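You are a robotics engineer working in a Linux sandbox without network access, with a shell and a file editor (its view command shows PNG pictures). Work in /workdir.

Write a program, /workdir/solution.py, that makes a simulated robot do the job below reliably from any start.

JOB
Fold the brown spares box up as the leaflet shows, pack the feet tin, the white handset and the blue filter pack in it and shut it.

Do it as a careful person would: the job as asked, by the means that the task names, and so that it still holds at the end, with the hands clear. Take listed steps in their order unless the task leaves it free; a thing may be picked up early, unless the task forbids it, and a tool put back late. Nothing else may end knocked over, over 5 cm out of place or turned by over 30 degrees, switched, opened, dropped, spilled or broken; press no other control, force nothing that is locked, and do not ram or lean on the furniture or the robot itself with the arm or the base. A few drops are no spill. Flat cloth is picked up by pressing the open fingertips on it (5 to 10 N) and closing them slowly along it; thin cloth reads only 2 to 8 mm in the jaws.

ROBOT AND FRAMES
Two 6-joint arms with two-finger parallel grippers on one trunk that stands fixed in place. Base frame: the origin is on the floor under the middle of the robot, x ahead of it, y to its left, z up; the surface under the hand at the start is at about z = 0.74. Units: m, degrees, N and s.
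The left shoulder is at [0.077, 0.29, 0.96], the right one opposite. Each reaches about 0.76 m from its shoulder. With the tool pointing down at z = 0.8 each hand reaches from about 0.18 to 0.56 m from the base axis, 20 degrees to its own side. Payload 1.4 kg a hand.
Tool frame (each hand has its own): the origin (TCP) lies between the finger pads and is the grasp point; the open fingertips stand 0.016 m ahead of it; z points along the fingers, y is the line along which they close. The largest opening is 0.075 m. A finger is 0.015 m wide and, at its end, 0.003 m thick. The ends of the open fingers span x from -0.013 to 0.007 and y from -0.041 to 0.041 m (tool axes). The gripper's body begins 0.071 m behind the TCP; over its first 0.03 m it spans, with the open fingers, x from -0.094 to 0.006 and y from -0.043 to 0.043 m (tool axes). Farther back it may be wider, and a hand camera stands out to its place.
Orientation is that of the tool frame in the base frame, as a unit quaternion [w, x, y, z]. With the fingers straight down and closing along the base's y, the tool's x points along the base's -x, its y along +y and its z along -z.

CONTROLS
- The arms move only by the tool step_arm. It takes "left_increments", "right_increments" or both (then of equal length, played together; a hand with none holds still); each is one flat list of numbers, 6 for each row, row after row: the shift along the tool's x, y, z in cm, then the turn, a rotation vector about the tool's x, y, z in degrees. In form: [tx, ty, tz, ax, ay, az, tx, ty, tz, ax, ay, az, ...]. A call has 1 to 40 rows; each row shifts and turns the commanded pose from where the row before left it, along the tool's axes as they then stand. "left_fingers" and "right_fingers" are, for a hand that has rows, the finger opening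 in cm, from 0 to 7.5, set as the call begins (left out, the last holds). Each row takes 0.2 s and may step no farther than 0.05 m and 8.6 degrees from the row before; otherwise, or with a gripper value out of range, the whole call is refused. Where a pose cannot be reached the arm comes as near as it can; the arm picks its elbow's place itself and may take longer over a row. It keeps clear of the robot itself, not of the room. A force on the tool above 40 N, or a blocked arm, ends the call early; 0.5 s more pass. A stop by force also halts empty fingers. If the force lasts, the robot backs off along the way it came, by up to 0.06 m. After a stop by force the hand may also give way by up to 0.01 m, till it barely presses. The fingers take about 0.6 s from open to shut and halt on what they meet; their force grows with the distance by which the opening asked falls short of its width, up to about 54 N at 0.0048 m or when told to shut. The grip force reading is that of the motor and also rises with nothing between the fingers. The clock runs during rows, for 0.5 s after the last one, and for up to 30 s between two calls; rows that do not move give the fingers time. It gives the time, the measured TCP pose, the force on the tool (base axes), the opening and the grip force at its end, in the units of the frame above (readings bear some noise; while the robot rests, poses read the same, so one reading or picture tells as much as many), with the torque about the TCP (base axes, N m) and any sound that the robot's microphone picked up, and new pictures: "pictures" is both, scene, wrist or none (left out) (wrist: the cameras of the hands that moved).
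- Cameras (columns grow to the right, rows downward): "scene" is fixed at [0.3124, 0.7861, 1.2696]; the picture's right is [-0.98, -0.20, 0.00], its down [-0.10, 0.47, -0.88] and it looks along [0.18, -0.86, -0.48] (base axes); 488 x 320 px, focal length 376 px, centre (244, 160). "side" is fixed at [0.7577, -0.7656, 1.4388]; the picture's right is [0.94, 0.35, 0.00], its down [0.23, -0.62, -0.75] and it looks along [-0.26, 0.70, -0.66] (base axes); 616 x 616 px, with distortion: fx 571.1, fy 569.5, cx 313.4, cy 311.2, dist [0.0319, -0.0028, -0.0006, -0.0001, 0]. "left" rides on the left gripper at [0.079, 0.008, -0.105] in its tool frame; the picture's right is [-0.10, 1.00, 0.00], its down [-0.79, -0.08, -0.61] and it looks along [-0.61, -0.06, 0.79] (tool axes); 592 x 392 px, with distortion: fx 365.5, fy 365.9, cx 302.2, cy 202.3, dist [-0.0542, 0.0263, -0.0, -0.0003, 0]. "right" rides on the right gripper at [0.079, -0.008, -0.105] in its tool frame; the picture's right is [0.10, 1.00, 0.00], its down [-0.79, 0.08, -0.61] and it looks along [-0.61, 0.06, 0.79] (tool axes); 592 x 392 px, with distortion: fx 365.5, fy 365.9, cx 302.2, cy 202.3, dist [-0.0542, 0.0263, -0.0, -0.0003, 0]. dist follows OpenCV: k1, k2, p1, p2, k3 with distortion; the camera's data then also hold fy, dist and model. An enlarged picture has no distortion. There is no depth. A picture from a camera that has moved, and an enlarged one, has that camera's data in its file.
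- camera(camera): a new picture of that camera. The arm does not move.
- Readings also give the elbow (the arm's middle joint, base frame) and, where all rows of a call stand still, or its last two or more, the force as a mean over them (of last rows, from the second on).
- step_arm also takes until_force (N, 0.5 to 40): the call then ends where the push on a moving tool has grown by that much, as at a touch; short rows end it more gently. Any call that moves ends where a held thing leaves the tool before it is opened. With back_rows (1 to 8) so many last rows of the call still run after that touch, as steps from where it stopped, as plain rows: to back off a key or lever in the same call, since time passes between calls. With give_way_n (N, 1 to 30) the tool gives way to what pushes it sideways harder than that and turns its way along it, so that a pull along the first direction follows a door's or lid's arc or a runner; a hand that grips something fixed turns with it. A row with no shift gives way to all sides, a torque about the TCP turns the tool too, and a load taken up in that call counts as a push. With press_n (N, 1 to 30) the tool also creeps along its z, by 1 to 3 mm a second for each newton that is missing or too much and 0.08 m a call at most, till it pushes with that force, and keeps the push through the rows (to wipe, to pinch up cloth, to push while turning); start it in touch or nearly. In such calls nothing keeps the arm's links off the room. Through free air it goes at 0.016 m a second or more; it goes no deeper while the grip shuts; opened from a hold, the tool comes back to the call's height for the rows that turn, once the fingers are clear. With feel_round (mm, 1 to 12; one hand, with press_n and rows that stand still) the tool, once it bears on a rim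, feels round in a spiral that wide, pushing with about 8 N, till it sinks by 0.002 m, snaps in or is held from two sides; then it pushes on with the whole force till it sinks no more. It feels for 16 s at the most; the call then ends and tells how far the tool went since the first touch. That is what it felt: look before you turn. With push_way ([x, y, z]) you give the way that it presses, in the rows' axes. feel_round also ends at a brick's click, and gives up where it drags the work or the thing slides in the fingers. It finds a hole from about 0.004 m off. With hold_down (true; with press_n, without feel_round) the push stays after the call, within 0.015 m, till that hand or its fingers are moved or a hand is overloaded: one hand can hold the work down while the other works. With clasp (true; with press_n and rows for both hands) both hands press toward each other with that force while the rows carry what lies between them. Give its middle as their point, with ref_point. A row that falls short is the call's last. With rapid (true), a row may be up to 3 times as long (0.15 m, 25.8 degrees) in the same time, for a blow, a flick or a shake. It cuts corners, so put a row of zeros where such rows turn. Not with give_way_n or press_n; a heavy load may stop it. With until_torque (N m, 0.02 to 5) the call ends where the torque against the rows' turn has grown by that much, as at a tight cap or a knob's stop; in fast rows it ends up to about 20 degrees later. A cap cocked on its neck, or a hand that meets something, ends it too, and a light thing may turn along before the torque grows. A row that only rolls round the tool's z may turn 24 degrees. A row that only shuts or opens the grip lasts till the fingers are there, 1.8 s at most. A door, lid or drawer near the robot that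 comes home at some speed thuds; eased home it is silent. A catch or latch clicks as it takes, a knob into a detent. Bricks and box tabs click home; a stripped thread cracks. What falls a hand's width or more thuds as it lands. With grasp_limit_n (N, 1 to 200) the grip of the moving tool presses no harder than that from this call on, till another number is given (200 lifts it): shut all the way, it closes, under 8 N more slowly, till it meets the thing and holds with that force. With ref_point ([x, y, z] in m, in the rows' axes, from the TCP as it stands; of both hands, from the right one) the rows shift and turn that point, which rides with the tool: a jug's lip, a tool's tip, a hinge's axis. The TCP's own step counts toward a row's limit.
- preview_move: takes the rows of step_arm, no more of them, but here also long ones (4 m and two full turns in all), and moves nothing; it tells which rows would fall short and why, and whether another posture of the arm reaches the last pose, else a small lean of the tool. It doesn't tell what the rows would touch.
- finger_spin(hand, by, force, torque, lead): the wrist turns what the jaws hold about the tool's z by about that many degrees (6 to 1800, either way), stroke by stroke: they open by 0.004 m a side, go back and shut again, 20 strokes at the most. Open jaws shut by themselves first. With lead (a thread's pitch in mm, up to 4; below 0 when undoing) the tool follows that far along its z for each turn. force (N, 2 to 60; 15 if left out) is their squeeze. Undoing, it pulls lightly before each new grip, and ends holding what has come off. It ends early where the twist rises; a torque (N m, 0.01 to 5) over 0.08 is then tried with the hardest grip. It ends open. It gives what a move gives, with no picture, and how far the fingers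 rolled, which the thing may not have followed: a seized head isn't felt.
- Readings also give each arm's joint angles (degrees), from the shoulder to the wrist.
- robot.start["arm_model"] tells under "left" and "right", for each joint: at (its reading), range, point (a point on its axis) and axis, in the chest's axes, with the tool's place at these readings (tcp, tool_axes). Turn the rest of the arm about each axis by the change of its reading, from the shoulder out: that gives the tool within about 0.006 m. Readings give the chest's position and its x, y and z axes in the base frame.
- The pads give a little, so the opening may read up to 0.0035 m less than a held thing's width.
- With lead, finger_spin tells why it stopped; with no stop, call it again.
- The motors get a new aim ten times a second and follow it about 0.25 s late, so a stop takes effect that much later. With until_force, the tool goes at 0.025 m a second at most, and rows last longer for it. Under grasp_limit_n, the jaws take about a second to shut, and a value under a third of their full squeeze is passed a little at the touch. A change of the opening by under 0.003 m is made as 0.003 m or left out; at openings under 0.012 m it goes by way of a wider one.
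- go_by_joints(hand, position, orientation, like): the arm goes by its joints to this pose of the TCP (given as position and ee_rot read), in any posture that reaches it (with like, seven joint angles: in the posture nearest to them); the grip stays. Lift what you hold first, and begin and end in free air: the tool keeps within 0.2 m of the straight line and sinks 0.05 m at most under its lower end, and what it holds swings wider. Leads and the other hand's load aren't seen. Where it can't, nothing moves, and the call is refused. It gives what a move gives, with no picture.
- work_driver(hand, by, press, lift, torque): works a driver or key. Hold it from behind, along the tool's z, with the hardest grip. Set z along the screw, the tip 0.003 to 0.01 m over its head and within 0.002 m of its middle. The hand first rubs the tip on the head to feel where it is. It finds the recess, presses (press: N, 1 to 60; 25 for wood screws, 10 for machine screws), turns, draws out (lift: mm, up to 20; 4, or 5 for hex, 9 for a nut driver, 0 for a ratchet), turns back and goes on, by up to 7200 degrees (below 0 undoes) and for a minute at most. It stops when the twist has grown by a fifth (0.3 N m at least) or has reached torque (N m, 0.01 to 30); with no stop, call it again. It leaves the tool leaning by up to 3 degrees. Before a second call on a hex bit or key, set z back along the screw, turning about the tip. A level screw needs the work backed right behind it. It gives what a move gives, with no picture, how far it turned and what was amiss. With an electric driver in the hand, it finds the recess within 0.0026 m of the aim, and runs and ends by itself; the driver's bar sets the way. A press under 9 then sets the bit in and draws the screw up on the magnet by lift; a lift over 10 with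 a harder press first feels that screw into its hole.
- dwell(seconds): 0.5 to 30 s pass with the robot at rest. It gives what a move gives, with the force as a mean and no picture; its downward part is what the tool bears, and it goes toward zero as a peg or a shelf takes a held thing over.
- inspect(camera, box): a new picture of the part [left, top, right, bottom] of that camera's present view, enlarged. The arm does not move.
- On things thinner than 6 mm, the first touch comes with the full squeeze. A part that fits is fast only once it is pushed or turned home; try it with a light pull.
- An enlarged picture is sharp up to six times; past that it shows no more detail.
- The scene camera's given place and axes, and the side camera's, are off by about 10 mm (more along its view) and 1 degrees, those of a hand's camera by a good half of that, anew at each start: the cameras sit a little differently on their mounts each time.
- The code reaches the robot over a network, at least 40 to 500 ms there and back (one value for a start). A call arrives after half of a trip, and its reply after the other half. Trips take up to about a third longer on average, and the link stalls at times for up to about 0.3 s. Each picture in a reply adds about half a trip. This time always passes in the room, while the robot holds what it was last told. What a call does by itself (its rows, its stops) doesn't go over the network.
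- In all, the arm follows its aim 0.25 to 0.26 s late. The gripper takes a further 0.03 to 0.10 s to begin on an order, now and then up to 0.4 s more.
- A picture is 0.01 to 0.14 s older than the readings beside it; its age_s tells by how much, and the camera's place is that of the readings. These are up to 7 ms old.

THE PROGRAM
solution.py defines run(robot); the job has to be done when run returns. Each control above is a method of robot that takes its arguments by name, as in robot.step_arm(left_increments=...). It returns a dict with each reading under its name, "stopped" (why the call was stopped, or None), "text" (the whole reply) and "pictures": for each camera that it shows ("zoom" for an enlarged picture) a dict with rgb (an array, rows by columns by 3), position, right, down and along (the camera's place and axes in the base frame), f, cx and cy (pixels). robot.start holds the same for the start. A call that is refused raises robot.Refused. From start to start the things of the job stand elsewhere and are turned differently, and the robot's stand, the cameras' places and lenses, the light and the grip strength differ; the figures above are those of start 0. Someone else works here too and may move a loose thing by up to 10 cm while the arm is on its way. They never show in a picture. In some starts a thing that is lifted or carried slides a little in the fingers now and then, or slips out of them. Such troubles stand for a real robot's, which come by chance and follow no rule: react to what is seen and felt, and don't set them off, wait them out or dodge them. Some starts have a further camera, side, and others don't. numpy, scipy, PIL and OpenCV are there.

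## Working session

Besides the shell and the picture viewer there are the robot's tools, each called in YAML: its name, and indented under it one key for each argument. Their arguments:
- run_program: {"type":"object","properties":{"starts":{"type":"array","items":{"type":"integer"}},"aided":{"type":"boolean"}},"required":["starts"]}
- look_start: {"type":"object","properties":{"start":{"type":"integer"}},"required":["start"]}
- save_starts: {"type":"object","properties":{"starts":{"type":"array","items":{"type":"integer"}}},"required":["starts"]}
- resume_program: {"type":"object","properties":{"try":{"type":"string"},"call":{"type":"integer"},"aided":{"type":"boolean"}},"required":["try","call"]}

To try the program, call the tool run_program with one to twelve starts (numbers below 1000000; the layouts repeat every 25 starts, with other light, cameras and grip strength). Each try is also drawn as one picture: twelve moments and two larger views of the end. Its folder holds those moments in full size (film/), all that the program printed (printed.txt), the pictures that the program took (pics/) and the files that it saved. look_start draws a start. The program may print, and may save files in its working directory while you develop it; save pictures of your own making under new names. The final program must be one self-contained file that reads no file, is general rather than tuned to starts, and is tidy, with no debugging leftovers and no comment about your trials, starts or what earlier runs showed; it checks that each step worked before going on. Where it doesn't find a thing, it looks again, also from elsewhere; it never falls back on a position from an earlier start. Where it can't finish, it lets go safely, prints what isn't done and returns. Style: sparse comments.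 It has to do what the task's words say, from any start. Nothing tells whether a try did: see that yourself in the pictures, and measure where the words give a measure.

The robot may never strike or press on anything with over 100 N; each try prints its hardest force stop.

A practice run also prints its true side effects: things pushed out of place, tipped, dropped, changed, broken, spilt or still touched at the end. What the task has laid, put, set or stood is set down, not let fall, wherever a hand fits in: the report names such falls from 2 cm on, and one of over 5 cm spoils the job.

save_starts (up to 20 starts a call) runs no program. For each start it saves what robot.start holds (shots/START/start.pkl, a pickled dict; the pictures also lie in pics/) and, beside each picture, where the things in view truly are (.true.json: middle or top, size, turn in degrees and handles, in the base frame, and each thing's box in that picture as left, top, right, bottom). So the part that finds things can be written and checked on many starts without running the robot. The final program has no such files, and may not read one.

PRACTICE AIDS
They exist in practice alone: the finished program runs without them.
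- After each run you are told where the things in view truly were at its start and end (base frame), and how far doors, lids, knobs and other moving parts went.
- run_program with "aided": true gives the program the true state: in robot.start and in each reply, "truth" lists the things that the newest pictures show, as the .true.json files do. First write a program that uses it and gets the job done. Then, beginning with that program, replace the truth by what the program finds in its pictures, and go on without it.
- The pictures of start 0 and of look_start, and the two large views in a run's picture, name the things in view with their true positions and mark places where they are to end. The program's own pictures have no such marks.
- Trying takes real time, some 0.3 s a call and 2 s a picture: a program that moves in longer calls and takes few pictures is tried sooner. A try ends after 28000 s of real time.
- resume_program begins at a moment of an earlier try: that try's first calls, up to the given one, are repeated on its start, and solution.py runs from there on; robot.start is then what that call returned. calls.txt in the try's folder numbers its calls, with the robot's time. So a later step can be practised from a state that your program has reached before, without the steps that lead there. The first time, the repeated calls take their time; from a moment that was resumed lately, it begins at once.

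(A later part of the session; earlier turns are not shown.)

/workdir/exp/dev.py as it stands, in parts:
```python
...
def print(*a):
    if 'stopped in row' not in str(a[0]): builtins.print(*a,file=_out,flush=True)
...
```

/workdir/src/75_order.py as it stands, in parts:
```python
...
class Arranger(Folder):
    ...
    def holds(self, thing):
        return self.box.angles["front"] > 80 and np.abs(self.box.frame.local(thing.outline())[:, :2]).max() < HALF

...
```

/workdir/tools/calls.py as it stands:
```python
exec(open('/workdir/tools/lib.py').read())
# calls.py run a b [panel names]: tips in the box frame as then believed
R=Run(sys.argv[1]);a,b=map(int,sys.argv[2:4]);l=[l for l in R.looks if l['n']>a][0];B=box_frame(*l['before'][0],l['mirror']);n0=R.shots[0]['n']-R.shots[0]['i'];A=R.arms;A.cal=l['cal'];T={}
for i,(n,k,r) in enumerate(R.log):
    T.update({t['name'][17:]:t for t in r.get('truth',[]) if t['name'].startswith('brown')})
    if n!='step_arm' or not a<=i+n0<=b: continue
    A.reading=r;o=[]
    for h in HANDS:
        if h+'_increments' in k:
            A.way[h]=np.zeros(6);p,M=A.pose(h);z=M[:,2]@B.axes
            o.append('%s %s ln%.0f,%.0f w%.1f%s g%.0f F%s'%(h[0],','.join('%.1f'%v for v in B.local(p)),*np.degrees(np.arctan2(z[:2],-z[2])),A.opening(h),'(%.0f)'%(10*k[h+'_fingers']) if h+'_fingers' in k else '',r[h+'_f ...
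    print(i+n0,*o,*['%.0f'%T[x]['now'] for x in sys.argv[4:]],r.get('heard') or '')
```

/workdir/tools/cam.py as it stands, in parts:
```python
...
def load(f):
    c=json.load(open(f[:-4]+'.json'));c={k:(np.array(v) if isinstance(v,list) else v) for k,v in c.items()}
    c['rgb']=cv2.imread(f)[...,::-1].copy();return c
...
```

```bash
cd /workdir
for x in 15 24 17; do n=$(grep -m1 -B0 'roll_front >' runs/059_start$x/out.txt | cut -d' ' -f1); echo "# $x"; python3 tools/calls.py 059.$x $((n+12)) $((n+24)) 'front wall' 'wall top' 'inner wall'| cut -c1-90; done; echo ok; for x in 12 11; do n=$(grep -m1 'roll_front >' runs/059_start$x/out.txt | cut -d' ' -f1); echo "# $x"; python3 tools/calls.py 059.$x $((n+14)) $((n+22)) 'front wall' 'wall top' 'inner wall'| cut -c1-90; done
python3 - <<'E'
import pickle,glob
n=0
for f in sorted(glob.glob('/workdir/runs/05*/log.pkl'))[::-1]:
    for i,(a,k,r) in enumerate(pickle.load(open(f,'rb'))):
        ks=[x for x in r if 'reach' in x or 'short' in x]
        if a=='step_arm' and (ks or 'short' in r['text'] or 'reach' in r['text']) and n<3: n+=1;print(f[-22:],i,ks,[r[x] for x in ks],r['stopped'])
    if n>=3: break
E
```

```text
# 15
739 l 18.7,-128.2,59.0 ln1,50 w75.0 g0 F-0,-0,1 23 49 20 
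741 l 17.8,-98.2,30.5 ln1,50 w75.0 g0 F-3,-3,-1 23 49 20 
743 l 16.7,-81.8,56.2 ln1,55 w75.0 g0 F2,-2,-0 56 49 20 
745 l 16.9,-76.9,60.1 ln1,58 w75.0 g0 F3,-2,-1 68 49 20 
747 l 17.2,-74.6,63.1 ln1,58 w75.0 g0 F0,-4,-4 73 49 20 
749 l 13.6,-70.5,77.0 ln1,59 w75.0 g0 F0,-3,-2 86 49 20 
750 l 13.8,-73.6,73.9 ln1,59 w75.0 g0 F0,-2,-0 82 49 20 
751 l 13.7,-73.8,73.7 ln0,59 w75.0(75) g0 F1,-1,-1 82 49 20 
# 24
855 l 18.4,-128.3,60.1 ln1,50 w74.9 g0 F-1,-0,2 23 47 17 
857 l 16.8,-99.3,31.7 ln0,50 w74.9 g0 F-2,-2,-1 23 47 17 
859 l 16.5,-82.3,58.7 ln-0,56 w75.0 g2 F2,-1,-3 59 47 17 
861 l 16.7,-77.7,62.1 ln-0,58 w75.0 g2 F3,-2,-2 70 47 17 
863 l 16.4,-76.5,64.7 ln-0,58 w75.0 g1 F-2,-3,-4 72 47 17 
865 l 14.5,-67.7,81.6 ln-0,60 w74.9 g1 F0,-3,-2 90 47 17 
866 l 14.0,-68.8,80.6 ln-0,60 w74.9 g1 F-1,-2,-0 90 47 17 
867 l 14.0,-68.8,80.6 ln-1,60 w74.9(75) g0 F-2,-3,-1 90 47 17 
# 17
753 l 21.0,-123.8,59.6 ln1,50 w74.7 g0 F-0,-0,2 24 52 9 
755 l 20.0,-96.9,31.2 ln1,50 w74.7 g0 F-2,-2,-1 24 52 9 
757 l 19.3,-80.1,58.6 ln1,55 w74.9 g1 F3,-3,-3 61 52 9 
759 l 19.0,-75.0,62.5 ln1,59 w74.9 g1 F2,-4,-1 76 52 9 
761 l 17.5,-73.8,66.3 ln1,59 w74.9 g2 F1,-3,-4 79 52 9 
763 l 10.5,-69.8,79.8 ln-0,60 w74.7 g0 F-0,-4,-2 88 52 9 
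764 l 10.2,-69.9,79.1 ln-0,60 w74.7 g0 F-2,-2,1 90 52 9 
765 l 10.2,-70.0,79.0 ln-1,60 w74.5(75) g0 F-3,-2,1 89 52 9 
ok
# 12
610 l 16.2,-94.7,33.3 ln-0,50 w75.1 g0 F-3,-2,-2 24 48 21 
612 l 18.6,-79.6,59.9 ln1,55 w75.1 g0 F4,-0,-2 62 48 21 
614 l 18.3,-74.5,63.6 ln1,58 w75.1 g0 F3,-3,-1 75 48 21 
616 l 15.9,-73.1,68.6 ln1,59 w75.1 g0 F0,-3,-4 78 48 21 
618 l 13.0,-76.6,68.0 ln0,59 w60.7(61) g0 F3,-0,1 83 48 21 
# 11
801 l 19.4,-99.9,31.1 ln0,50 w74.5 g0 F-2,-2,-1 22 46 15 
803 l 19.3,-84.2,60.2 ln1,56 w74.8 g1 F1,-2,-2 57 46 15 
805 l 19.5,-79.6,64.0 ln1,58 w74.8 g2 F3,-2,-1 68 46 15 
807 l 17.9,-73.8,67.3 ln1,59 w74.8 g2 F2,-3,-3 79 46 15 
809 l 13.5,-71.3,74.0 ln1,59 w74.7 g1 F-0,-4,-2 85 46 15 
```

```bash
cd /workdir; echo 13; python3 tools/calls.py 059.13 877 897 'front wall' 'wall top' 'inner wall'| cut -c1-90; n=$(grep -m1 'roll_front >' runs/059_start3/out.txt | cut -d' ' -f1); echo 3; python3 tools/calls.py 059.3 $((n+18)) $((n+52)) 'front wall' 'wall top' 'inner wall'| cut -c1-90;  n=$(grep -m1 'roll_front >' runs/059_start22/out.txt | cut -d' ' -f1); echo 22 $n; python3 - <<'E'
import pickle
L=pickle.load(open('/workdir/runs/059_start22/log.pkl','rb'))
last=0
for i in range(490,780):
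    for t in L[i][2].get('truth',[]):
        if t['name'].endswith('left back ear') and abs(t['now']-last)>2: last=t['now'];print(i,round(last),end='; ')
E
sed -n '/== ears/,/== front/p' runs/059_start22/out.txt | cut -c1-120
```

```text
13
3
678 l 13.1,-76.8,60.7 ln-1,58 w75.0 g0 F0,-5,-1 70 41 20 
680 l 13.6,-72.8,64.0 ln-1,58 w75.0 g0 F-3,-5,-4 79 41 20 
682 l 15.9,-71.6,75.1 ln-1,59 w75.0 g0 F-2,-3,-2 85 41 20 
684 l 15.8,-70.3,78.1 ln-0,61 w61.0(61) g0 F1,-1,1 89 41 20 
686 l 15.3,-74.8,78.7 ln0,63 w60.7(61) g0 F2,-1,3 86 41 20 
688 l 14.7,-76.8,78.5 ln0,64 w60.5(61) g0 F2,-0,4 85 41 20 
690 l 14.7,-80.3,73.9 ln1,64 w48.0(47) g0 F3,-0,5 83 41 20 
692 l 13.7,-82.2,71.5 ln-0,64 w48.0(47) g0 F3,-1,7 83 41 20 
694 l 13.5,-81.8,71.0 ln-0,66 w47.8(47) g0 F3,-1,9 84 41 20 
696 l 14.3,-70.8,63.8 ln-0,48 w40.5(41) g0 F-1,-4,9 91 43 20 
698 l 14.5,-71.5,63.7 ln-0,48 w40.3(41) g0 F0,-4,14 91 43 20 
700 l 14.5,-71.5,63.7 ln-0,48 w40.3(41) g0 F2,-4,14 91 43 20 
702 l 14.8,-74.9,44.8 ln0,-2 w41.0 g1 F1,-1,19 72 86 27 
704 l 15.4,-81.0,44.2 ln0,-3 w34.0(33) g6 F0,1,28 72 83 31 
706 l 15.8,-85.0,44.2 ln1,-3 w27.0(25) g10 F-0,1,28 72 82 33 
708 l 14.1,-86.4,45.4 ln-0,-2 w22.5(16) g14 F-0,-1,20 72 82 33 
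710 l 14.4,-89.5,46.6 ln0,-2 w0.0(0) g40 F1,-2,23 80 92 17 
712 l 14.4,-89.6,46.6 ln0,-2 w0.0(0) g40 F-0,-2,24 80 92 16 
22 698
500 94; 706 70; 732 74; == ears 490 29min
490 lifting > at=407,104,-90.1 inner=8   
519 lifting > at=408,109,-90.2 inner=13 !ridge=4 !inner=8  
548 lifting > at=408,112,-90.3 inner=18 !inner=12  
577 lifting > at=408,116,-90.3 inner=20 !inner=15  
606 setting > at=407,117,-90.1 sN=84   
629 setting > at=407,116,-90.1 sF=82   
652 crease_ridge > at=406,117,-90.0 front=19 ridge=45   
   heard click, click
698 roll_front > at=406,117,-89.4 front=88 ridge=57 inner=109 !ridge=89 !inner=90 !sN=89 !sF=90 !eFb=74  agree 0.77/8
== front 772 46minTraceback (most recent call last):
  File "/workdir/tools/calls.py", line 3, in <module>
    R=Run(sys.argv[1]);a,b=map(int,sys.argv[2:4]);l=[l for l in R.looks if l['n']>a][0];B=box_frame(*l['before'][0],l['mirror']);n0=R.shots[0]['n']-R.shots[0]['i'];A=R.arms;A.cal=l['cal'];T={}
                                                    ~~~~~~~~~~~~~~~~~~~~~~~~~~~~~~~~^^^
IndexError: list index out of range
```

```bash
cd /workdir; cat src/30_plan.py; sed -n '/^def room_in_box/,$p' src/40_box.py; sed -i "s/l=\[l for l in R.looks if l\['n'\]>a\]\[0\];B=box_frame(\*l\['before'\]\[0\]/l=([l for l in R.looks if l['n']>a]+[{**R.looks[-1],'before':R.looks[-1]['after']}])[0];B=box_frame(*l['before'][0]/" tools/calls.py; python3 tools/calls.py 059.22 698 708 'left back ear'; python3 tools/calls.py 059.13 879 897 'front wall' 'wall top' 'inner wall'| cut -c1-90
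```

```text
# ---------------------------------------------------------------- choosing postures

HAND_BALLS = np.array([[-10, 35, -12, 6], [-10, -35, -12, 6], [40, 38, -76, 6], [40, -38, -76, 6],
                       [-92, 20, -77, 12], [-92, -20, -77, 12], [-48, 0, -135, 36],
                       [87, 0, -135, 18], [-45, 0, -182, 36]]) / 1000
BALL_RADII = np.r_[HAND_BALLS[:, 3], 0.035, 0.052, 0.04]


def arm_room(hand, poses, opening, cal):
    """For many poses at once: the joints' margin in degrees, and balls that cover the arm."""
    p, R = np.array([w[0] for w in poses]) - cal[6:9], np.array([w[1] for w in poses])
    wrist = p - R @ (TIP + (0.044, 0, 0.1663))
    reach = wrist - arm_base(hand)
    span = np.hypot(reach[:, 0], reach[:, 1])
    out = reach * (1, 1, 0) / span[:, None]
    side = np.cross(UP, out)
    swing = np.arcsin(np.clip((R[:, :, 2] * side).sum(1), -1, 1))
    pitch = np.arctan2(-R[:, 2, 2], (R[:, :, 2] * out).sum(1))
    along = np.cos(pitch)[:, None] * out - np.sin(pitch)[:, None] * UP
    back = np.cross(along, side)
    roll = np.arctan2((R[:, :, 1] * back).sum(1), -(R[:, :, 0] * back).sum(1))
    r = span - LINKS[0, 0] - LINKS[3, 0] * np.cos(pitch)
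    z = reach[:, 2] + LINKS[3, 0] * np.sin(pitch)
    upper, fore = LINKS[1, 2], np.linalg.norm(LINKS[2])
    c = (r * r + z * z - upper ** 2 - fore ** 2) / (2 * upper * fore)
    bend = np.arccos(np.clip(c, -1, 1)) - 3 * np.maximum(c - 1, 0)
    shoulder = np.arctan2(r, z) - np.arctan2(fore * np.sin(bend), upper + fore * np.cos(bend))
    elbow = bend + np.arctan2(LINKS[2, 2], LINKS[2, 0])
    q = np.c_[0 * r, shoulder, elbow, pitch - shoulder - elbow + np.pi / 2, swing, roll] - cal[:6]
    room = np.minimum(q - JOINT_LOW, JOINT_HIGH - q)
    room[:, 2] = (room[:, 2] - 0.1) / 2
    local = HAND_BALLS[:, :3] + np.sign(HAND_BALLS[:, 1:2]) * vec(0, opening / 2000, 0)
    knuckle = wrist - 0.068 * along
    forearm = np.sin(shoulder + bend)[:, None] * out + np.cos(shoulder + bend)[:, None] * UP
    balls = np.concatenate([p[:, None] + local @ R.transpose(0, 2, 1),
                            np.stack([wrist + 0.068 * back, knuckle, knuckle - 0.12 * forearm], 1)], 1)
    return np.degrees(room.min(1)), balls


def finger_points(pose, opening):
    """Points along the fingers' outer edges."""
    up = np.arange(0.0, 71.0, 5.0)
    thickness, flare = np.interp(up, (0, 27, 66), (2, 6.5, 23)), np.interp(up, (0, 50, 70), (6, 56, 95))
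    lines = [np.c_[x, side * (y + opening / 2), -up] for side in (1, -1)
             for x, y in ((6 + 0 * up, thickness), (-flare, np.minimum(thickness, 5)))]
    return pose[0] + np.concatenate(lines) @ pose[1].T / 1000


def room_in_box(frame, pose, opening):
    """How far the fingers stay from the walls, in mm."""
    points = frame.local(finger_points(pose, opening))
    return np.min((81, 77) - np.abs(points[points[:, 2] < WALL + 7, :2]), initial=50)


def room_from(points, pose):
    """How far the hand's body and camera stay from the points, in mm."""
    balls = pose[0] + HAND_BALLS[2:, :3] @ pose[1].T
    return 1000 * (cdist(points, balls) - HAND_BALLS[2:, 3]).min()


def led_poses(hand, poses):
    """The commands lie beyond the poses that push hard, and need room as well."""
    led = []
    for p, R, *push in poses:
        if push and np.abs(push[0]).max() > 8:
            q = solve_joints(hand, p, R)
            led.append(chain(hand, q + joint_load(hand, q, push[0]) / STIFFNESS)[2:])
    return led


def tightness(arms, obstacles, stage):
    """The least room, in mm, that the hands' (poses, opening) leave; a degree counts as 2.5 mm."""
    if not isinstance(stage, dict):
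        return stage
    room, covers = [], []
    for hand, (poses, opening) in stage.items():
        margin, balls = arm_room(hand, poses + led_poses(hand, poses), opening, arms.cal[hand])
        slack = 8 * (np.arange(len(margin)) >= len(poses))
        plinth = np.maximum(np.maximum(balls - (0.162, 0.47, 0.88), (-1, -0.47, 0.76) - balls), 0)
        plinth = 1000 * (np.linalg.norm(plinth, axis=2) - BALL_RADII).min(1) - 8
        shoulder = 1000 * (np.linalg.norm((balls - arm_base(hand))[:, :-2, :2], axis=2) - BALL_RADII[:-2]).min(1) - 55
        room += [(np.minimum.reduce([2.5 * margin, plinth, shoulder]) + slack).min(),
                 1000 * (balls[:len(poses), 2:, 2] - BALL_RADII[2:] - TABLE).min()]
        covers.append(balls.reshape(-1, 3))
        if len(obstacles):
            body = balls[:len(poses), 2:].reshape(-1, 3) + arms.cal[hand][6:9]
            room.append(1000 * (cdist(body, obstacles).min(1) - np.resize(BALL_RADII[2:], len(body))).min())
    if len(covers) == 2:
        a, b = [np.resize(BALL_RADII, len(c)) for c in covers]
        room.append(1000 * (cdist(*covers) - a[:, None] - b).min() - 10)
    return min(room)


def choose(arms, obstacles, stages, ranges, rng, enough=25.0):
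    """Picks the values that leave the arms most room in all the stages that they give.

    A range is (low, liked, high, cost of straying) or a dict of options and their costs.
    """
    bounds = [(0, 0, len(r) - 1e-6, 0) if isinstance(r, dict) else r for r in ranges.values()]
    low, liked, high, weight = np.array(bounds, float).T

    def judged(x):
        cost = weight @ ((x - liked) / np.maximum(high - liked, liked - low).clip(1e-6)) ** 2
        choice = SimpleNamespace(**dict(zip(ranges, x)))
        for (name, options), value in zip(ranges.items(), x):
            if isinstance(options, dict):
                option = list(options)[int(value)]
                setattr(choice, name, option)
                cost += options[option]
        choice.room = min(tightness(arms, obstacles, stage) for stage in stages(choice))
        return cost - min(choice.room, enough), x, choice

    tried = [judged(liked)]
    if tried[0][2].room >= enough:
        return tried[0][2]
    tried += [judged(x) for x in rng.uniform(low, high, (25 * len(low), len(low)))]
    for spread, kept in ((0.25, 12), (0.2, 8), (0.15, 4), (0.1, 2), (0.06, 1), (0.03, 1)):
        tried = sorted(tried, key=lambda t: t[0])[:kept]
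        for i in np.arange(12 * len(low)) % kept:
            change = spread * (high - low) * rng.normal(size=len(low)) * (rng.random(len(low)) < 0.5)
            tried[i] = min(tried[i], judged(np.clip(tried[i][1] + change, low, high)), key=lambda t: t[0])
    return tried[0][2]
698 l 39.6,-219.5,190.2 ln0,-0 w75.0(75) g0 F-3,1,1 r 30.1,341.0,192.1 ln-0,0 w75.0(75) g0 F-3,-1,1 93 
700 r -23.6,28.3,104.4 ln-7,-21 w0.0(0) g39 F4,2,-1 93 
702 r -23.3,26.5,16.5 ln-6,-21 w0.0 g39 F-0,0,1 93 
704 r -25.5,24.5,8.8 ln-7,-21 w0.0 g39 F-1,-1,1 93 
706 r -24.0,35.4,-2.8 ln-7,-19 w0.0 g39 F0,0,20 70 
708 l 20.1,-130.1,127.1 ln1,50 w75.0(75) g0 F2,1,1 69 
879 l 14.4,-76.3,68.0 ln-1,63 w47.3(47) g0 F3,-1,4 89 48 16 
881 l 14.9,-78.6,67.1 ln-2,64 w47.2(47) g0 F3,-1,6 87 48 16 
883 l 13.5,-79.8,65.8 ln-3,65 w47.0(47) g0 F4,-0,8 87 48 16 
885 l 17.2,-71.6,37.8 ln-0,44 w40.5(41) g0 F-3,-4,1 90 65 21 
887 l 16.7,-77.2,42.2 ln0,43 w40.3(41) g0 F1,0,-1 85 65 21 
889 l 17.2,-75.3,43.0 ln1,43 w40.3(41) g1 F1,-1,-1 83 65 21 
891 l 19.9,-69.8,14.7 ln1,1 w40.7 g1 F2,0,3 90 98 37 
893 l 18.5,-74.9,8.3 ln1,0 w33.1(33) g1 F-0,2,5 90 98 48 
895 l 19.6,-77.3,6.3 ln1,1 w25.6(25) g1 F0,1,1 88 90 68 
897 r 4.7,41.3,-3.5 ln3,-19 w0.0 g36 F1,-0,20 89 91 70 
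```

```bash
cd /workdir; timeout 200 python3 - <<'E'
import pickle,glob
n=0;std=None
for f in sorted(glob.glob('/workdir/runs/0[0-4]*/log.pkl')):
    try: L=pickle.load(open(f,'rb'))
    except Exception as e: continue
    for i,(a,k,r) in enumerate(L):
        if a=='step_arm' and ('short' in r['text'] or 'reach' in r['text']):
            n+=1;print(f[-22:],i,[(x,r[x]) for x in r if 'reach' in x or 'short' in x],r['stopped'],[h for h in k if 'incr' in h],[l for l in r['text'].split('\n') if 'reach' in l or 'short' in l]);break
    if n>=3: break
E
grep -rhi "reach" runs/0[0-3]*/calls.txt 2>/dev/null | head -3 | cut -c1-300; sed -n '/^class Box/,$p' src/50_sight.py
```

```text
uns/004_start1/log.pkl 8 [('left hand out of reach, approached as far as the arm can', 'row 4 (row 4: joint 4 at its end (1 is at the shoulder); short by 0.02 m and 0.0 degrees)')] None ['left_increments'] ['left hand out of reach, approached as far as the arm can: row 4 (row 4: joint 4 at its end (1 is at the shoulder); short by 0.02 m and 0.0 degrees)']
uns/007_start7/log.pkl 1 [('left hand out of reach, approached as far as the arm can', "row 32 (row 32: the arm would meet the robot's body; short by 0.009 m and 5.0 degrees)")] None ['right_increments', 'left_increments'] ["left hand out of reach, approached as far as the arm can: row 32 (row 32: the arm would meet the robot's body; short by 0.009 m and 5.0 degrees)"]
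class Box:
    """Where the box is believed to lie and how far each crease is folded."""

    def __init__(self):
        self.place, self.mirror = vec(0.42, 0.0, 0.0), 1
        self.angles = dict.fromkeys(PANELS, 0.0)

    @property
    def frame(self):
        return box_frame(*self.place, self.mirror)

    def rim(self, place=None):
        frame = self.frame if place is None else box_frame(*place, self.mirror)
        return frame.world(Shape(self.angles).rim()[0][::3])

    def search(self, views, shift, turn, names=PANELS):
        """Tries places up to shift (m) and turn (degrees) away, coarsely first."""
        shape = Shape(self.angles)
        outlines = [view.outline(self.frame, shape, names) for view in views]

        def scores(moves, margin, stride):
            turns = Rotation.from_rotvec(moves[:, 2:] * UP).as_matrix().transpose(0, 2, 1)
            total = 0.0
            for view, (points, aside) in zip(views, outlines):
                for sign, image in ((-1, view.card - view.table), (1, view.table - view.card)):
                    probes = (points + sign * margin * aside - self.frame.origin)[::stride] @ turns
                    probes += (self.frame.origin + moves * (1, 1, 0))[:, None]
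                    total = total + view.sample(image, view.pixels(probes)).sum(1)
            return total

        def grid(step, shifts, turns):
            cells = np.mgrid[-shifts:shifts + 1, -shifts:shifts + 1, -turns:turns + 1]
            return cells.reshape(3, -1).T * (step, step, step / 0.2)

        step = max(shift / 10, 0.008)
        moves = grid(step, round(shift / step), round(np.radians(turn) * 0.2 / step))
        while True:
            stride = 6 if len(moves) > 2000 else 2
            found = np.concatenate([scores(moves[i:i + 5000], 0.8 * step + 0.002, stride)
                                    for i in range(0, len(moves), 5000)])
            moves, step = moves[np.argsort(-found)[:30]], step / 2
            if step < 0.0012:
                break
            moves = np.unique((moves[:, None] + grid(step, 1, 1)).reshape(-1, 3).round(6), axis=0)
        self.place = self.place + moves[0]

    def refine(self, views, reaches, names=PANELS, arms=None):
        """Lays the outline on the edges; given the arms, it also corrects their calibration."""
        shape, count = Shape(self.angles), len(ARM_SIGMA) if arms else 0
        slots = {hand: 3 + i * count + np.arange(count) for i, hand in enumerate(HANDS)}
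        scale = np.r_[0.05, 0.05, 0.2, ARM_SIGMA[:count]]

        def relative(view, change):
            frame = box_frame(*(self.place + change[:3]), self.mirror)
            eye, axes = view.place(arms.cal[view.hand] + change[3:] if arms else None)
            return axes.T @ (frame.origin - eye), axes.T @ frame.axes

        for reach in reaches:
            H, g = np.eye(3 + 2 * count), np.zeros(3 + 2 * count)
            if arms:
                g[3:] = np.concatenate([-arms.cal[hand] / ARM_SIGMA for hand in HANDS])
            for view in views:
                p0, R0 = relative(view, 0 * scale)
                J = np.zeros((6, len(g)))
                for slot, change in zip(np.r_[0:3, slots[view.hand]], 1e-3 * np.diag(scale)):
                    p, R = relative(view, change)
                    turn = R @ np.linalg.inv(R0)
                    J[:, slot] = 1e3 * np.r_[p - turn @ p0, turn[2, 1], turn[0, 2], turn[1, 0]]
                weight, pull = view.pull(self.frame, shape, names, reach)
                trust = J.T @ np.linalg.inv(np.eye(6) + weight @ VIEW_NOISE)
                H, g = H + trust @ weight @ J, g + trust @ pull
            change = np.linalg.solve(H, g)
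            self.place = self.place + change[:3] * scale[:3]
            for hand in HANDS if arms else ():
                arms.cal[hand] = arms.cal[hand] + change[slots[hand]] * ARM_SIGMA

    def discover(self, views, arms):
        """Finds the flat blank, either way round, and calibrates the arms on it; tells if it fits."""
        self.search(views[12:20], 0.28, 180)
        found = self.place, np.r_[self.frame.at(0, LID + FLAP - RIDGE - INNER)[:2], self.place[2] + np.pi]
        for widest in (40, 70):
            for self.place in found:
                self.mirror = 1 if np.sin(self.place[2]) < 0 else -1
                self.refine(views, (widest, widest, 40, 30, 30, 20, 12, 6, 3, 2, 2), arms=arms)
                if self.agreement(views) > 0.9:
                    return True
                arms.cal = {hand: 0 * ARM_SIGMA for hand in HANDS}
        return False

    def measure(self, views, creases, guesses):
        """Turns one crease after the other, from each guess, to the angles that the pictures bear out."""
        frame = self.frame
        names = set(carried_by(creases) + [PANELS[name].parent for name in creases])

        def support(angles):
            shape = Shape(angles)
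            return sum(view.support(frame, shape, names) for view in views)

        def turned(angles, name, by, carry):
            changed = {**angles, name: angles[name] + by}
            for child in creases:
                if PANELS[child].parent == name and not carry:
                    changed[child] -= by * (PANELS[child].axis @ PANELS[name].axis)
            return changed

        def improved(angles, changes):
            for name in creases:
                scale = 0.5 if name in ("back", "lid") else 1.0
                tried = [turned(angles, name, by * scale, carry) for by in changes
                         for carry in {True, name not in ("front", "ridge", "back", "lid")}]
                angles = max([angles] + [a for a in tried if all(foldable(n, a[n]) for n in creases)], key=support)
            return angles

        best = max((improved(improved({**self.angles, **guess}, range(-20, 21, 4)), range(-124, 125, 4))
                    for guess in guesses), key=support)
        for changes in (range(-12, 13, 2), range(-4, 5), range(-2, 3)):
            best = improved(best, changes)
        self.angles.update(best)

    def follow(self, views, creases=(), hoped=None, shift=0.024):
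        """Finds the box where it has moved to, and how far these creases stand now."""
        steady = [name for name in PANELS if name not in carried_by(creases)]
        self.search(views, shift, 300 * shift, steady)
        self.refine(views, (4, 2), steady)
        if creases:
            self.measure(views, creases, [{}, dict(zip(creases, hoped))] if hoped else [{}])
            self.refine(views, (2,))

    def agreement(self, views):
        """The share of the outline in sight that has card inside it and table outside."""
        shape, right, wrong = Shape(self.angles), 0.0, 0.0
        for view in views:
            lines, _ = view.across(*view.outline(self.frame, shape), vec(-3, 3))
            card, table = view.sample(view.card, lines), view.sample(view.table, lines)
            right += card[:, 0] @ table[:, 1]
            wrong += np.maximum(table[:, 0], card[:, 1]).sum()
        return right / (right + wrong + 10)
```

```bash
cd /workdir; for s in 18 22 15 17; do echo "# $s $(head -1 runs/059_start$s/out.txt | grep -o 'edge.......')"; sed -n '/== front/,/== creased/p' runs/059_start$s/out.txt | cut -c1-62 | sed 's/ folding > / /' | tr '\n' ';' | tr -s ' '; echo; done
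```

```text
# 18 edge 0.268 
== front 924 46min;924 at=405,111,-89.5 front=90 ridge=90 inner=90 sN=9;953 at=407,111,-89.1 wF=0 ;984 at=409,111,-88.7 wF=13 ;1012 at=408,112,-89.6 wF=30 ;1039 at=410,112,-89.3 wF=81 ;1072 wF=93 ;1105 at=409,112,-89.7 wN=-2 ;1134 at=407,111,-90.0 wN=-1 ;1163 at=404,111,-90.5 wN=-2 ;1194 slide 410,100,-88.0 > at=410,98,-88.5 ;1208 at=407,96,-89.2 wN=13 ;1241 at=408,98,-88.1 wN=34 ;1268 at=407,98,-88.1 wN=78 ;1301 at=406,97,-88.3 wN=86 ;1334 at=406,94,-88.4 flap=18 ;1365 at=406,95,-88.5 flap=34 ;== creased 1398 66min;
# 22 edge 0.256 
== front 772 46min;772 at=407,116,-89.9 front=90 ridge=90 inner=90 sN=9;801 at=408,117,-89.4 ;830 at=410,116,-89.2 wF=8 ;861 at=412,115,-88.9 wF=18 ;892 at=410,117,-90.2 wF=30 !wF=36 ;921 at=411,118,-89.8 wF=80 ;952 at=411,117,-90.0 wF=87 ;985 at=411,116,-90.2 wN=-2 ;1014 at=409,115,-90.7 ;1047 at=405,115,-91.2 ;1080 at=403,115,-91.3 ;1107 at=402,115,-91.4 ;1138 at=396,116,-91.7 wN=14 ;1165 slide 406,100,-90.0 > at=406,97,-90.6 ;1179 at=407,97,-90.2 wN=33 ;1206 at=406,97,-90.1 wN=80 ;1239 at=406,96,-90.3 wN=90 ;1274 at=405,92,-90.2 flap=18 ;1303 at=405,88,-90.4 flap=37 ;== creased 1332 72min;
# 15 edge 0.223 
== front 838 56min;838 at=401,77,-90.8 ridge=90 inner=90 sN=90 eNf=90 s;867 at=401,77,-90.7 wF=13 !wF=18 ;896 at=400,79,-91.6 wF=34 ;923 at=402,79,-91.5 wF=83 ;954 wF=93 ;989 at=400,79,-91.7 wN=4 ;1020 at=398,78,-92.1 wN=14 !wN=18 ;1053 at=397,80,-91.5 wN=35 ;1086 at=394,80,-91.8 wN=79 ;1119 at=393,80,-91.8 wN=92 ;1154 at=392,76,-91.8 flap=19 ;1185 at=392,73,-91.9 flap=38 ;== creased 1214 71min;
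# 17 edge 0.175 
== front 850 55min;850 slide 370,100,-92.0 > at=374,102,-91.2 front=90 ridge=90 i;864 slide 370,100,-92.0 > at=372,100,-91.5 ;878 at=372,100,-91.3 wF=-1 ;907 at=375,99,-91.1 wF=10 ;936 slide 374,100,-92.0 > at=374,100,-91.2 ;950 slide 374,100,-92.0 > at=374,100,-91.3 ;964 slide 370,100,-92.0 > at=372,101,-91.5 ;978 at=372,101,-92.3 wF=26 !wF=31 ;1005 at=374,101,-92.1 wF=83 ;1038 at=374,100,-92.3 wF=88 ;1071 slide 398,100,-90.0 > at=397,100,-89.9 ;1085 at=396,100,-90.3 wN=5 ;1116 at=394,98,-90.8 wN=19 ;1147 at=395,100,-89.6 wN=39 ;1174 at=393,99,-89.7 wN=86 ;1207 at=392,95,-89.7 flap=1 ;1240 at=392,88,-89.7 flap=13 !flap=17 ;1273 at=392,84,-89.7 flap=32 ;== creased 1302 79min;
```

```bash
cd /workdir
for a in "22 991 1003" "22 1086 1098" "22 1144 1156" "18 1111 1123" "18 1214 1228"; do set -- $a; echo "# $a"; python3 tools/calls.py 059.$1 $2 $3 'right lid wing' | cut -c1-80; done
```

```text
# 22 991 1003
991 r 97.4,230.2,2.2 ln-2,-6 w75.0 g0 F1,1,1 0 
993 r 102.6,231.9,-1.0 ln-2,-6 w75.0 g0 F-1,-3,17 0 
995 r 96.6,232.2,-1.2 ln-2,-6 w60.5(48) g0 F2,0,17 0 
997 r 93.9,232.0,-1.4 ln-2,-6 w54.2(54) g13 F2,0,18 0 
999 r 84.8,231.6,8.7 ln27,-5 w44.6(45) g0 F-1,-1,23 0 
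1001 r 92.1,230.8,9.3 ln18,-6 w54.2(55) g0 F-3,-2,14 0 
1003 r 100.0,230.9,5.6 ln9,-6 w65.1(65) g0 F-2,-2,15 0 
# 22 1086 1098
1086 r 95.0,232.1,0.4 ln-6,-1 w75.0 g0 F2,2,2 0 
1088 r 100.8,233.4,-3.5 ln-5,-1 w75.0 g0 F1,-0,17 0 
1090 r 98.7,234.1,-3.6 ln-5,-1 w67.6(49) g18 F7,-1,18 0 
1092 r 88.2,233.6,11.2 ln27,-1 w54.6(53) g0 F-1,-1,23 0 
1094 r 94.6,232.7,10.2 ln18,-2 w61.1(61) g0 F-3,-2,15 0 
1096 r 100.1,232.3,5.7 ln9,-2 w67.9(68) g0 F-3,-2,16 0 
1098 r 103.3,232.4,1.9 ln1,-2 w75.0(75) g0 F-2,-2,7 0 
# 22 1144 1156
1144 r 96.7,230.3,0.9 ln-4,1 w75.0 g0 F2,1,1 1 
1146 r 101.0,230.6,-2.3 ln-3,1 w75.0 g0 F0,-1,16 1 
1148 r 97.0,231.0,-2.2 ln-3,1 w61.7(49) g17 F5,-1,18 1 
1150 r 90.8,230.9,10.9 ln28,1 w50.8(51) g0 F-1,-2,22 14 
1152 r 97.3,229.9,10.4 ln19,1 w58.3(59) g0 F-2,-1,14 14 
1154 r 103.6,229.6,6.2 ln10,1 w67.0(67) g0 F-1,-1,14 14 
1156 r 107.5,229.9,2.3 ln1,1 w75.0(75) g0 F-1,-2,7 14 
# 18 1111 1123
1111 r 96.2,238.9,0.5 ln-2,-5 w75.1 g0 F2,0,1 0 
1113 r 98.7,238.0,-1.9 ln-2,-5 w74.9 g0 F-2,-1,17 0 
1115 r 93.5,239.0,-2.2 ln-2,-4 w59.4(52) g10 F3,-0,19 0 
1117 r 93.5,239.0,-2.2 ln-2,-4 w59.0(53) g16 F2,0,18 0 
1119 r 84.1,238.5,8.8 ln28,-5 w49.0(49) g0 F-2,-1,22 1 
1121 r 91.1,237.2,8.7 ln18,-5 w57.8(58) g0 F-2,-1,14 1 
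1123 r 97.8,237.4,5.0 ln9,-5 w66.6(66) g0 F-3,-1,14 1 
# 18 1214 1228
1214 r 96.4,250.8,1.8 ln-5,-5 w74.9 g0 F3,2,6 0 
1216 r 100.1,251.4,-0.5 ln-4,-4 w74.5 g0 F-2,2,22 0 
1218 r 104.4,250.8,-2.4 ln-2,-4 w61.7(52) g6 F1,4,30 0 
1220 r 103.7,251.0,-2.7 ln-2,-4 w57.4(56) g5 F3,1,24 0 
1222 r 102.7,251.1,-2.4 ln-2,-4 w52.7(51) g6 F2,2,24 0 
1224 r 102.3,250.7,-2.4 ln-2,-4 w49.7(47) g18 F3,3,25 0 
1226 r 98.4,252.6,8.1 ln29,-3 w41.8(41) g5 F-1,-1,22 40 
1228 r 106.2,250.7,9.0 ln19,-3 w52.4(53) g0 F-2,-1,15 16 
```

```bash
cd /workdir; cat tools/ed.py; head -22 src/10_kin.py; grep -n "class Hindered" -A12 src/10_kin.py; grep -n "left the tool\|out of reach\|fall short\|def preview_move\|def step_arm\|def __init__" tools/sim.py | cut -c1-260; cat tools/multi.py tools/dry.py
```

```text
def sub(f,a,b,n=1):
    import glob;f=glob.glob('/workdir/src/'+f+'*')[0] if f[0].isdigit() else f
    s=open(f).read();assert a in s,(f,a);open(f,'w').write(s.replace(a,b) if n==0 else s.replace(a,b,n))
def span(f,a,b,new):
    import glob;f=glob.glob('/workdir/src/'+f+'*')[0] if f[0].isdigit() else f
    s=open(f).read();i=s.index(a);j=s.index(b,i) if b else len(s);open(f,'w').write(s[:i]+new+s[j:])
from types import SimpleNamespace

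import cv2
import numpy as np
from scipy.spatial.distance import cdist
from scipy.spatial.transform import Rotation

TABLE = 0.74
HANDS = {"left": 1, "right": -1}
UP = np.array([0.0, 0.0, 1.0])


class Failed(Exception):
    """A step of the job could not be done."""


class Hindered(Exception):
    """A move could not be made or was stopped; the step may be tried again."""


class Cramped(Hindered):
    """No posture was found for a step."""
17:class Hindered(Exception):
18-    """A move could not be made or was stopped; the step may be tried again."""
19-
20-
21-class Cramped(Hindered):
22-    """No posture was found for a step."""
23-
24-
25-def vec(*values):
26-    return np.array(values, float)
27-
28-
29-def unit(v):
26:    def __init__(s,box=(.451,-.047,-158),items=None,seed=0,mu=(.5,.5,1.2),err=0,edge=.27,pre={},latch=False,ref=.008,imp='.95 .99 .001',opt='cone="elliptic" impratio="10"'):
97:    def preview_move(s,**k):
101:                if (q<K['JOINT_LOW']-.02).any() or (q>K['JOINT_HIGH']+.02).any(): return {'text':f'{h} hand would fall short {np.degrees(q)}','stopped':None}
103:    def step_arm(s,pictures=None,grasp_limit_n=None,**k):
"""multi.py 'list of Sim kwargs': dry-runs solution.py for each and prints out.txt"""
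import sys,os,runpy,multiprocessing as mp
sys.path.insert(0,'/workdir/tools')
from sim import *
def one(a):
    i,k=a;d=f'/tmp/dry{i}';os.makedirs(d,exist_ok=True);os.chdir(d);S=Sim(**k)
    runpy.run_path('/workdir/solution.py',dict(SIM=S))['run'](S)
    return ' | '.join(l.strip()[:90] for l in open('out.txt') if not l.startswith(('end','==')))
with mp.Pool(2) as p:
    for i,r in enumerate(p.imap(one,enumerate(eval(sys.argv[1])))): print(i,r[:int(sys.argv[2]) if sys.argv[2:] else 260],flush=True)
import sys,os,time,runpy
sys.path.insert(0,'/workdir/tools')
from sim import *
from mont import mont
os.makedirs('/tmp/dry',exist_ok=True);os.chdir('/tmp/dry')
S=eval('Sim(%s)'%(sys.argv[1] if len(sys.argv)>1 else ''));t=time.time()
runpy.run_path('/workdir/solution.py',dict(SIM=S))['run'](S)
if S.shots: mont(S.shots[-12:],'/workdir/view/m.png',min(4,len(S.shots)))
os.system("cat /tmp/dry/out.txt | /workdir/tools/tidy.sh");print('sim',round(S.d.time),'s in',round(time.time()-t))
```

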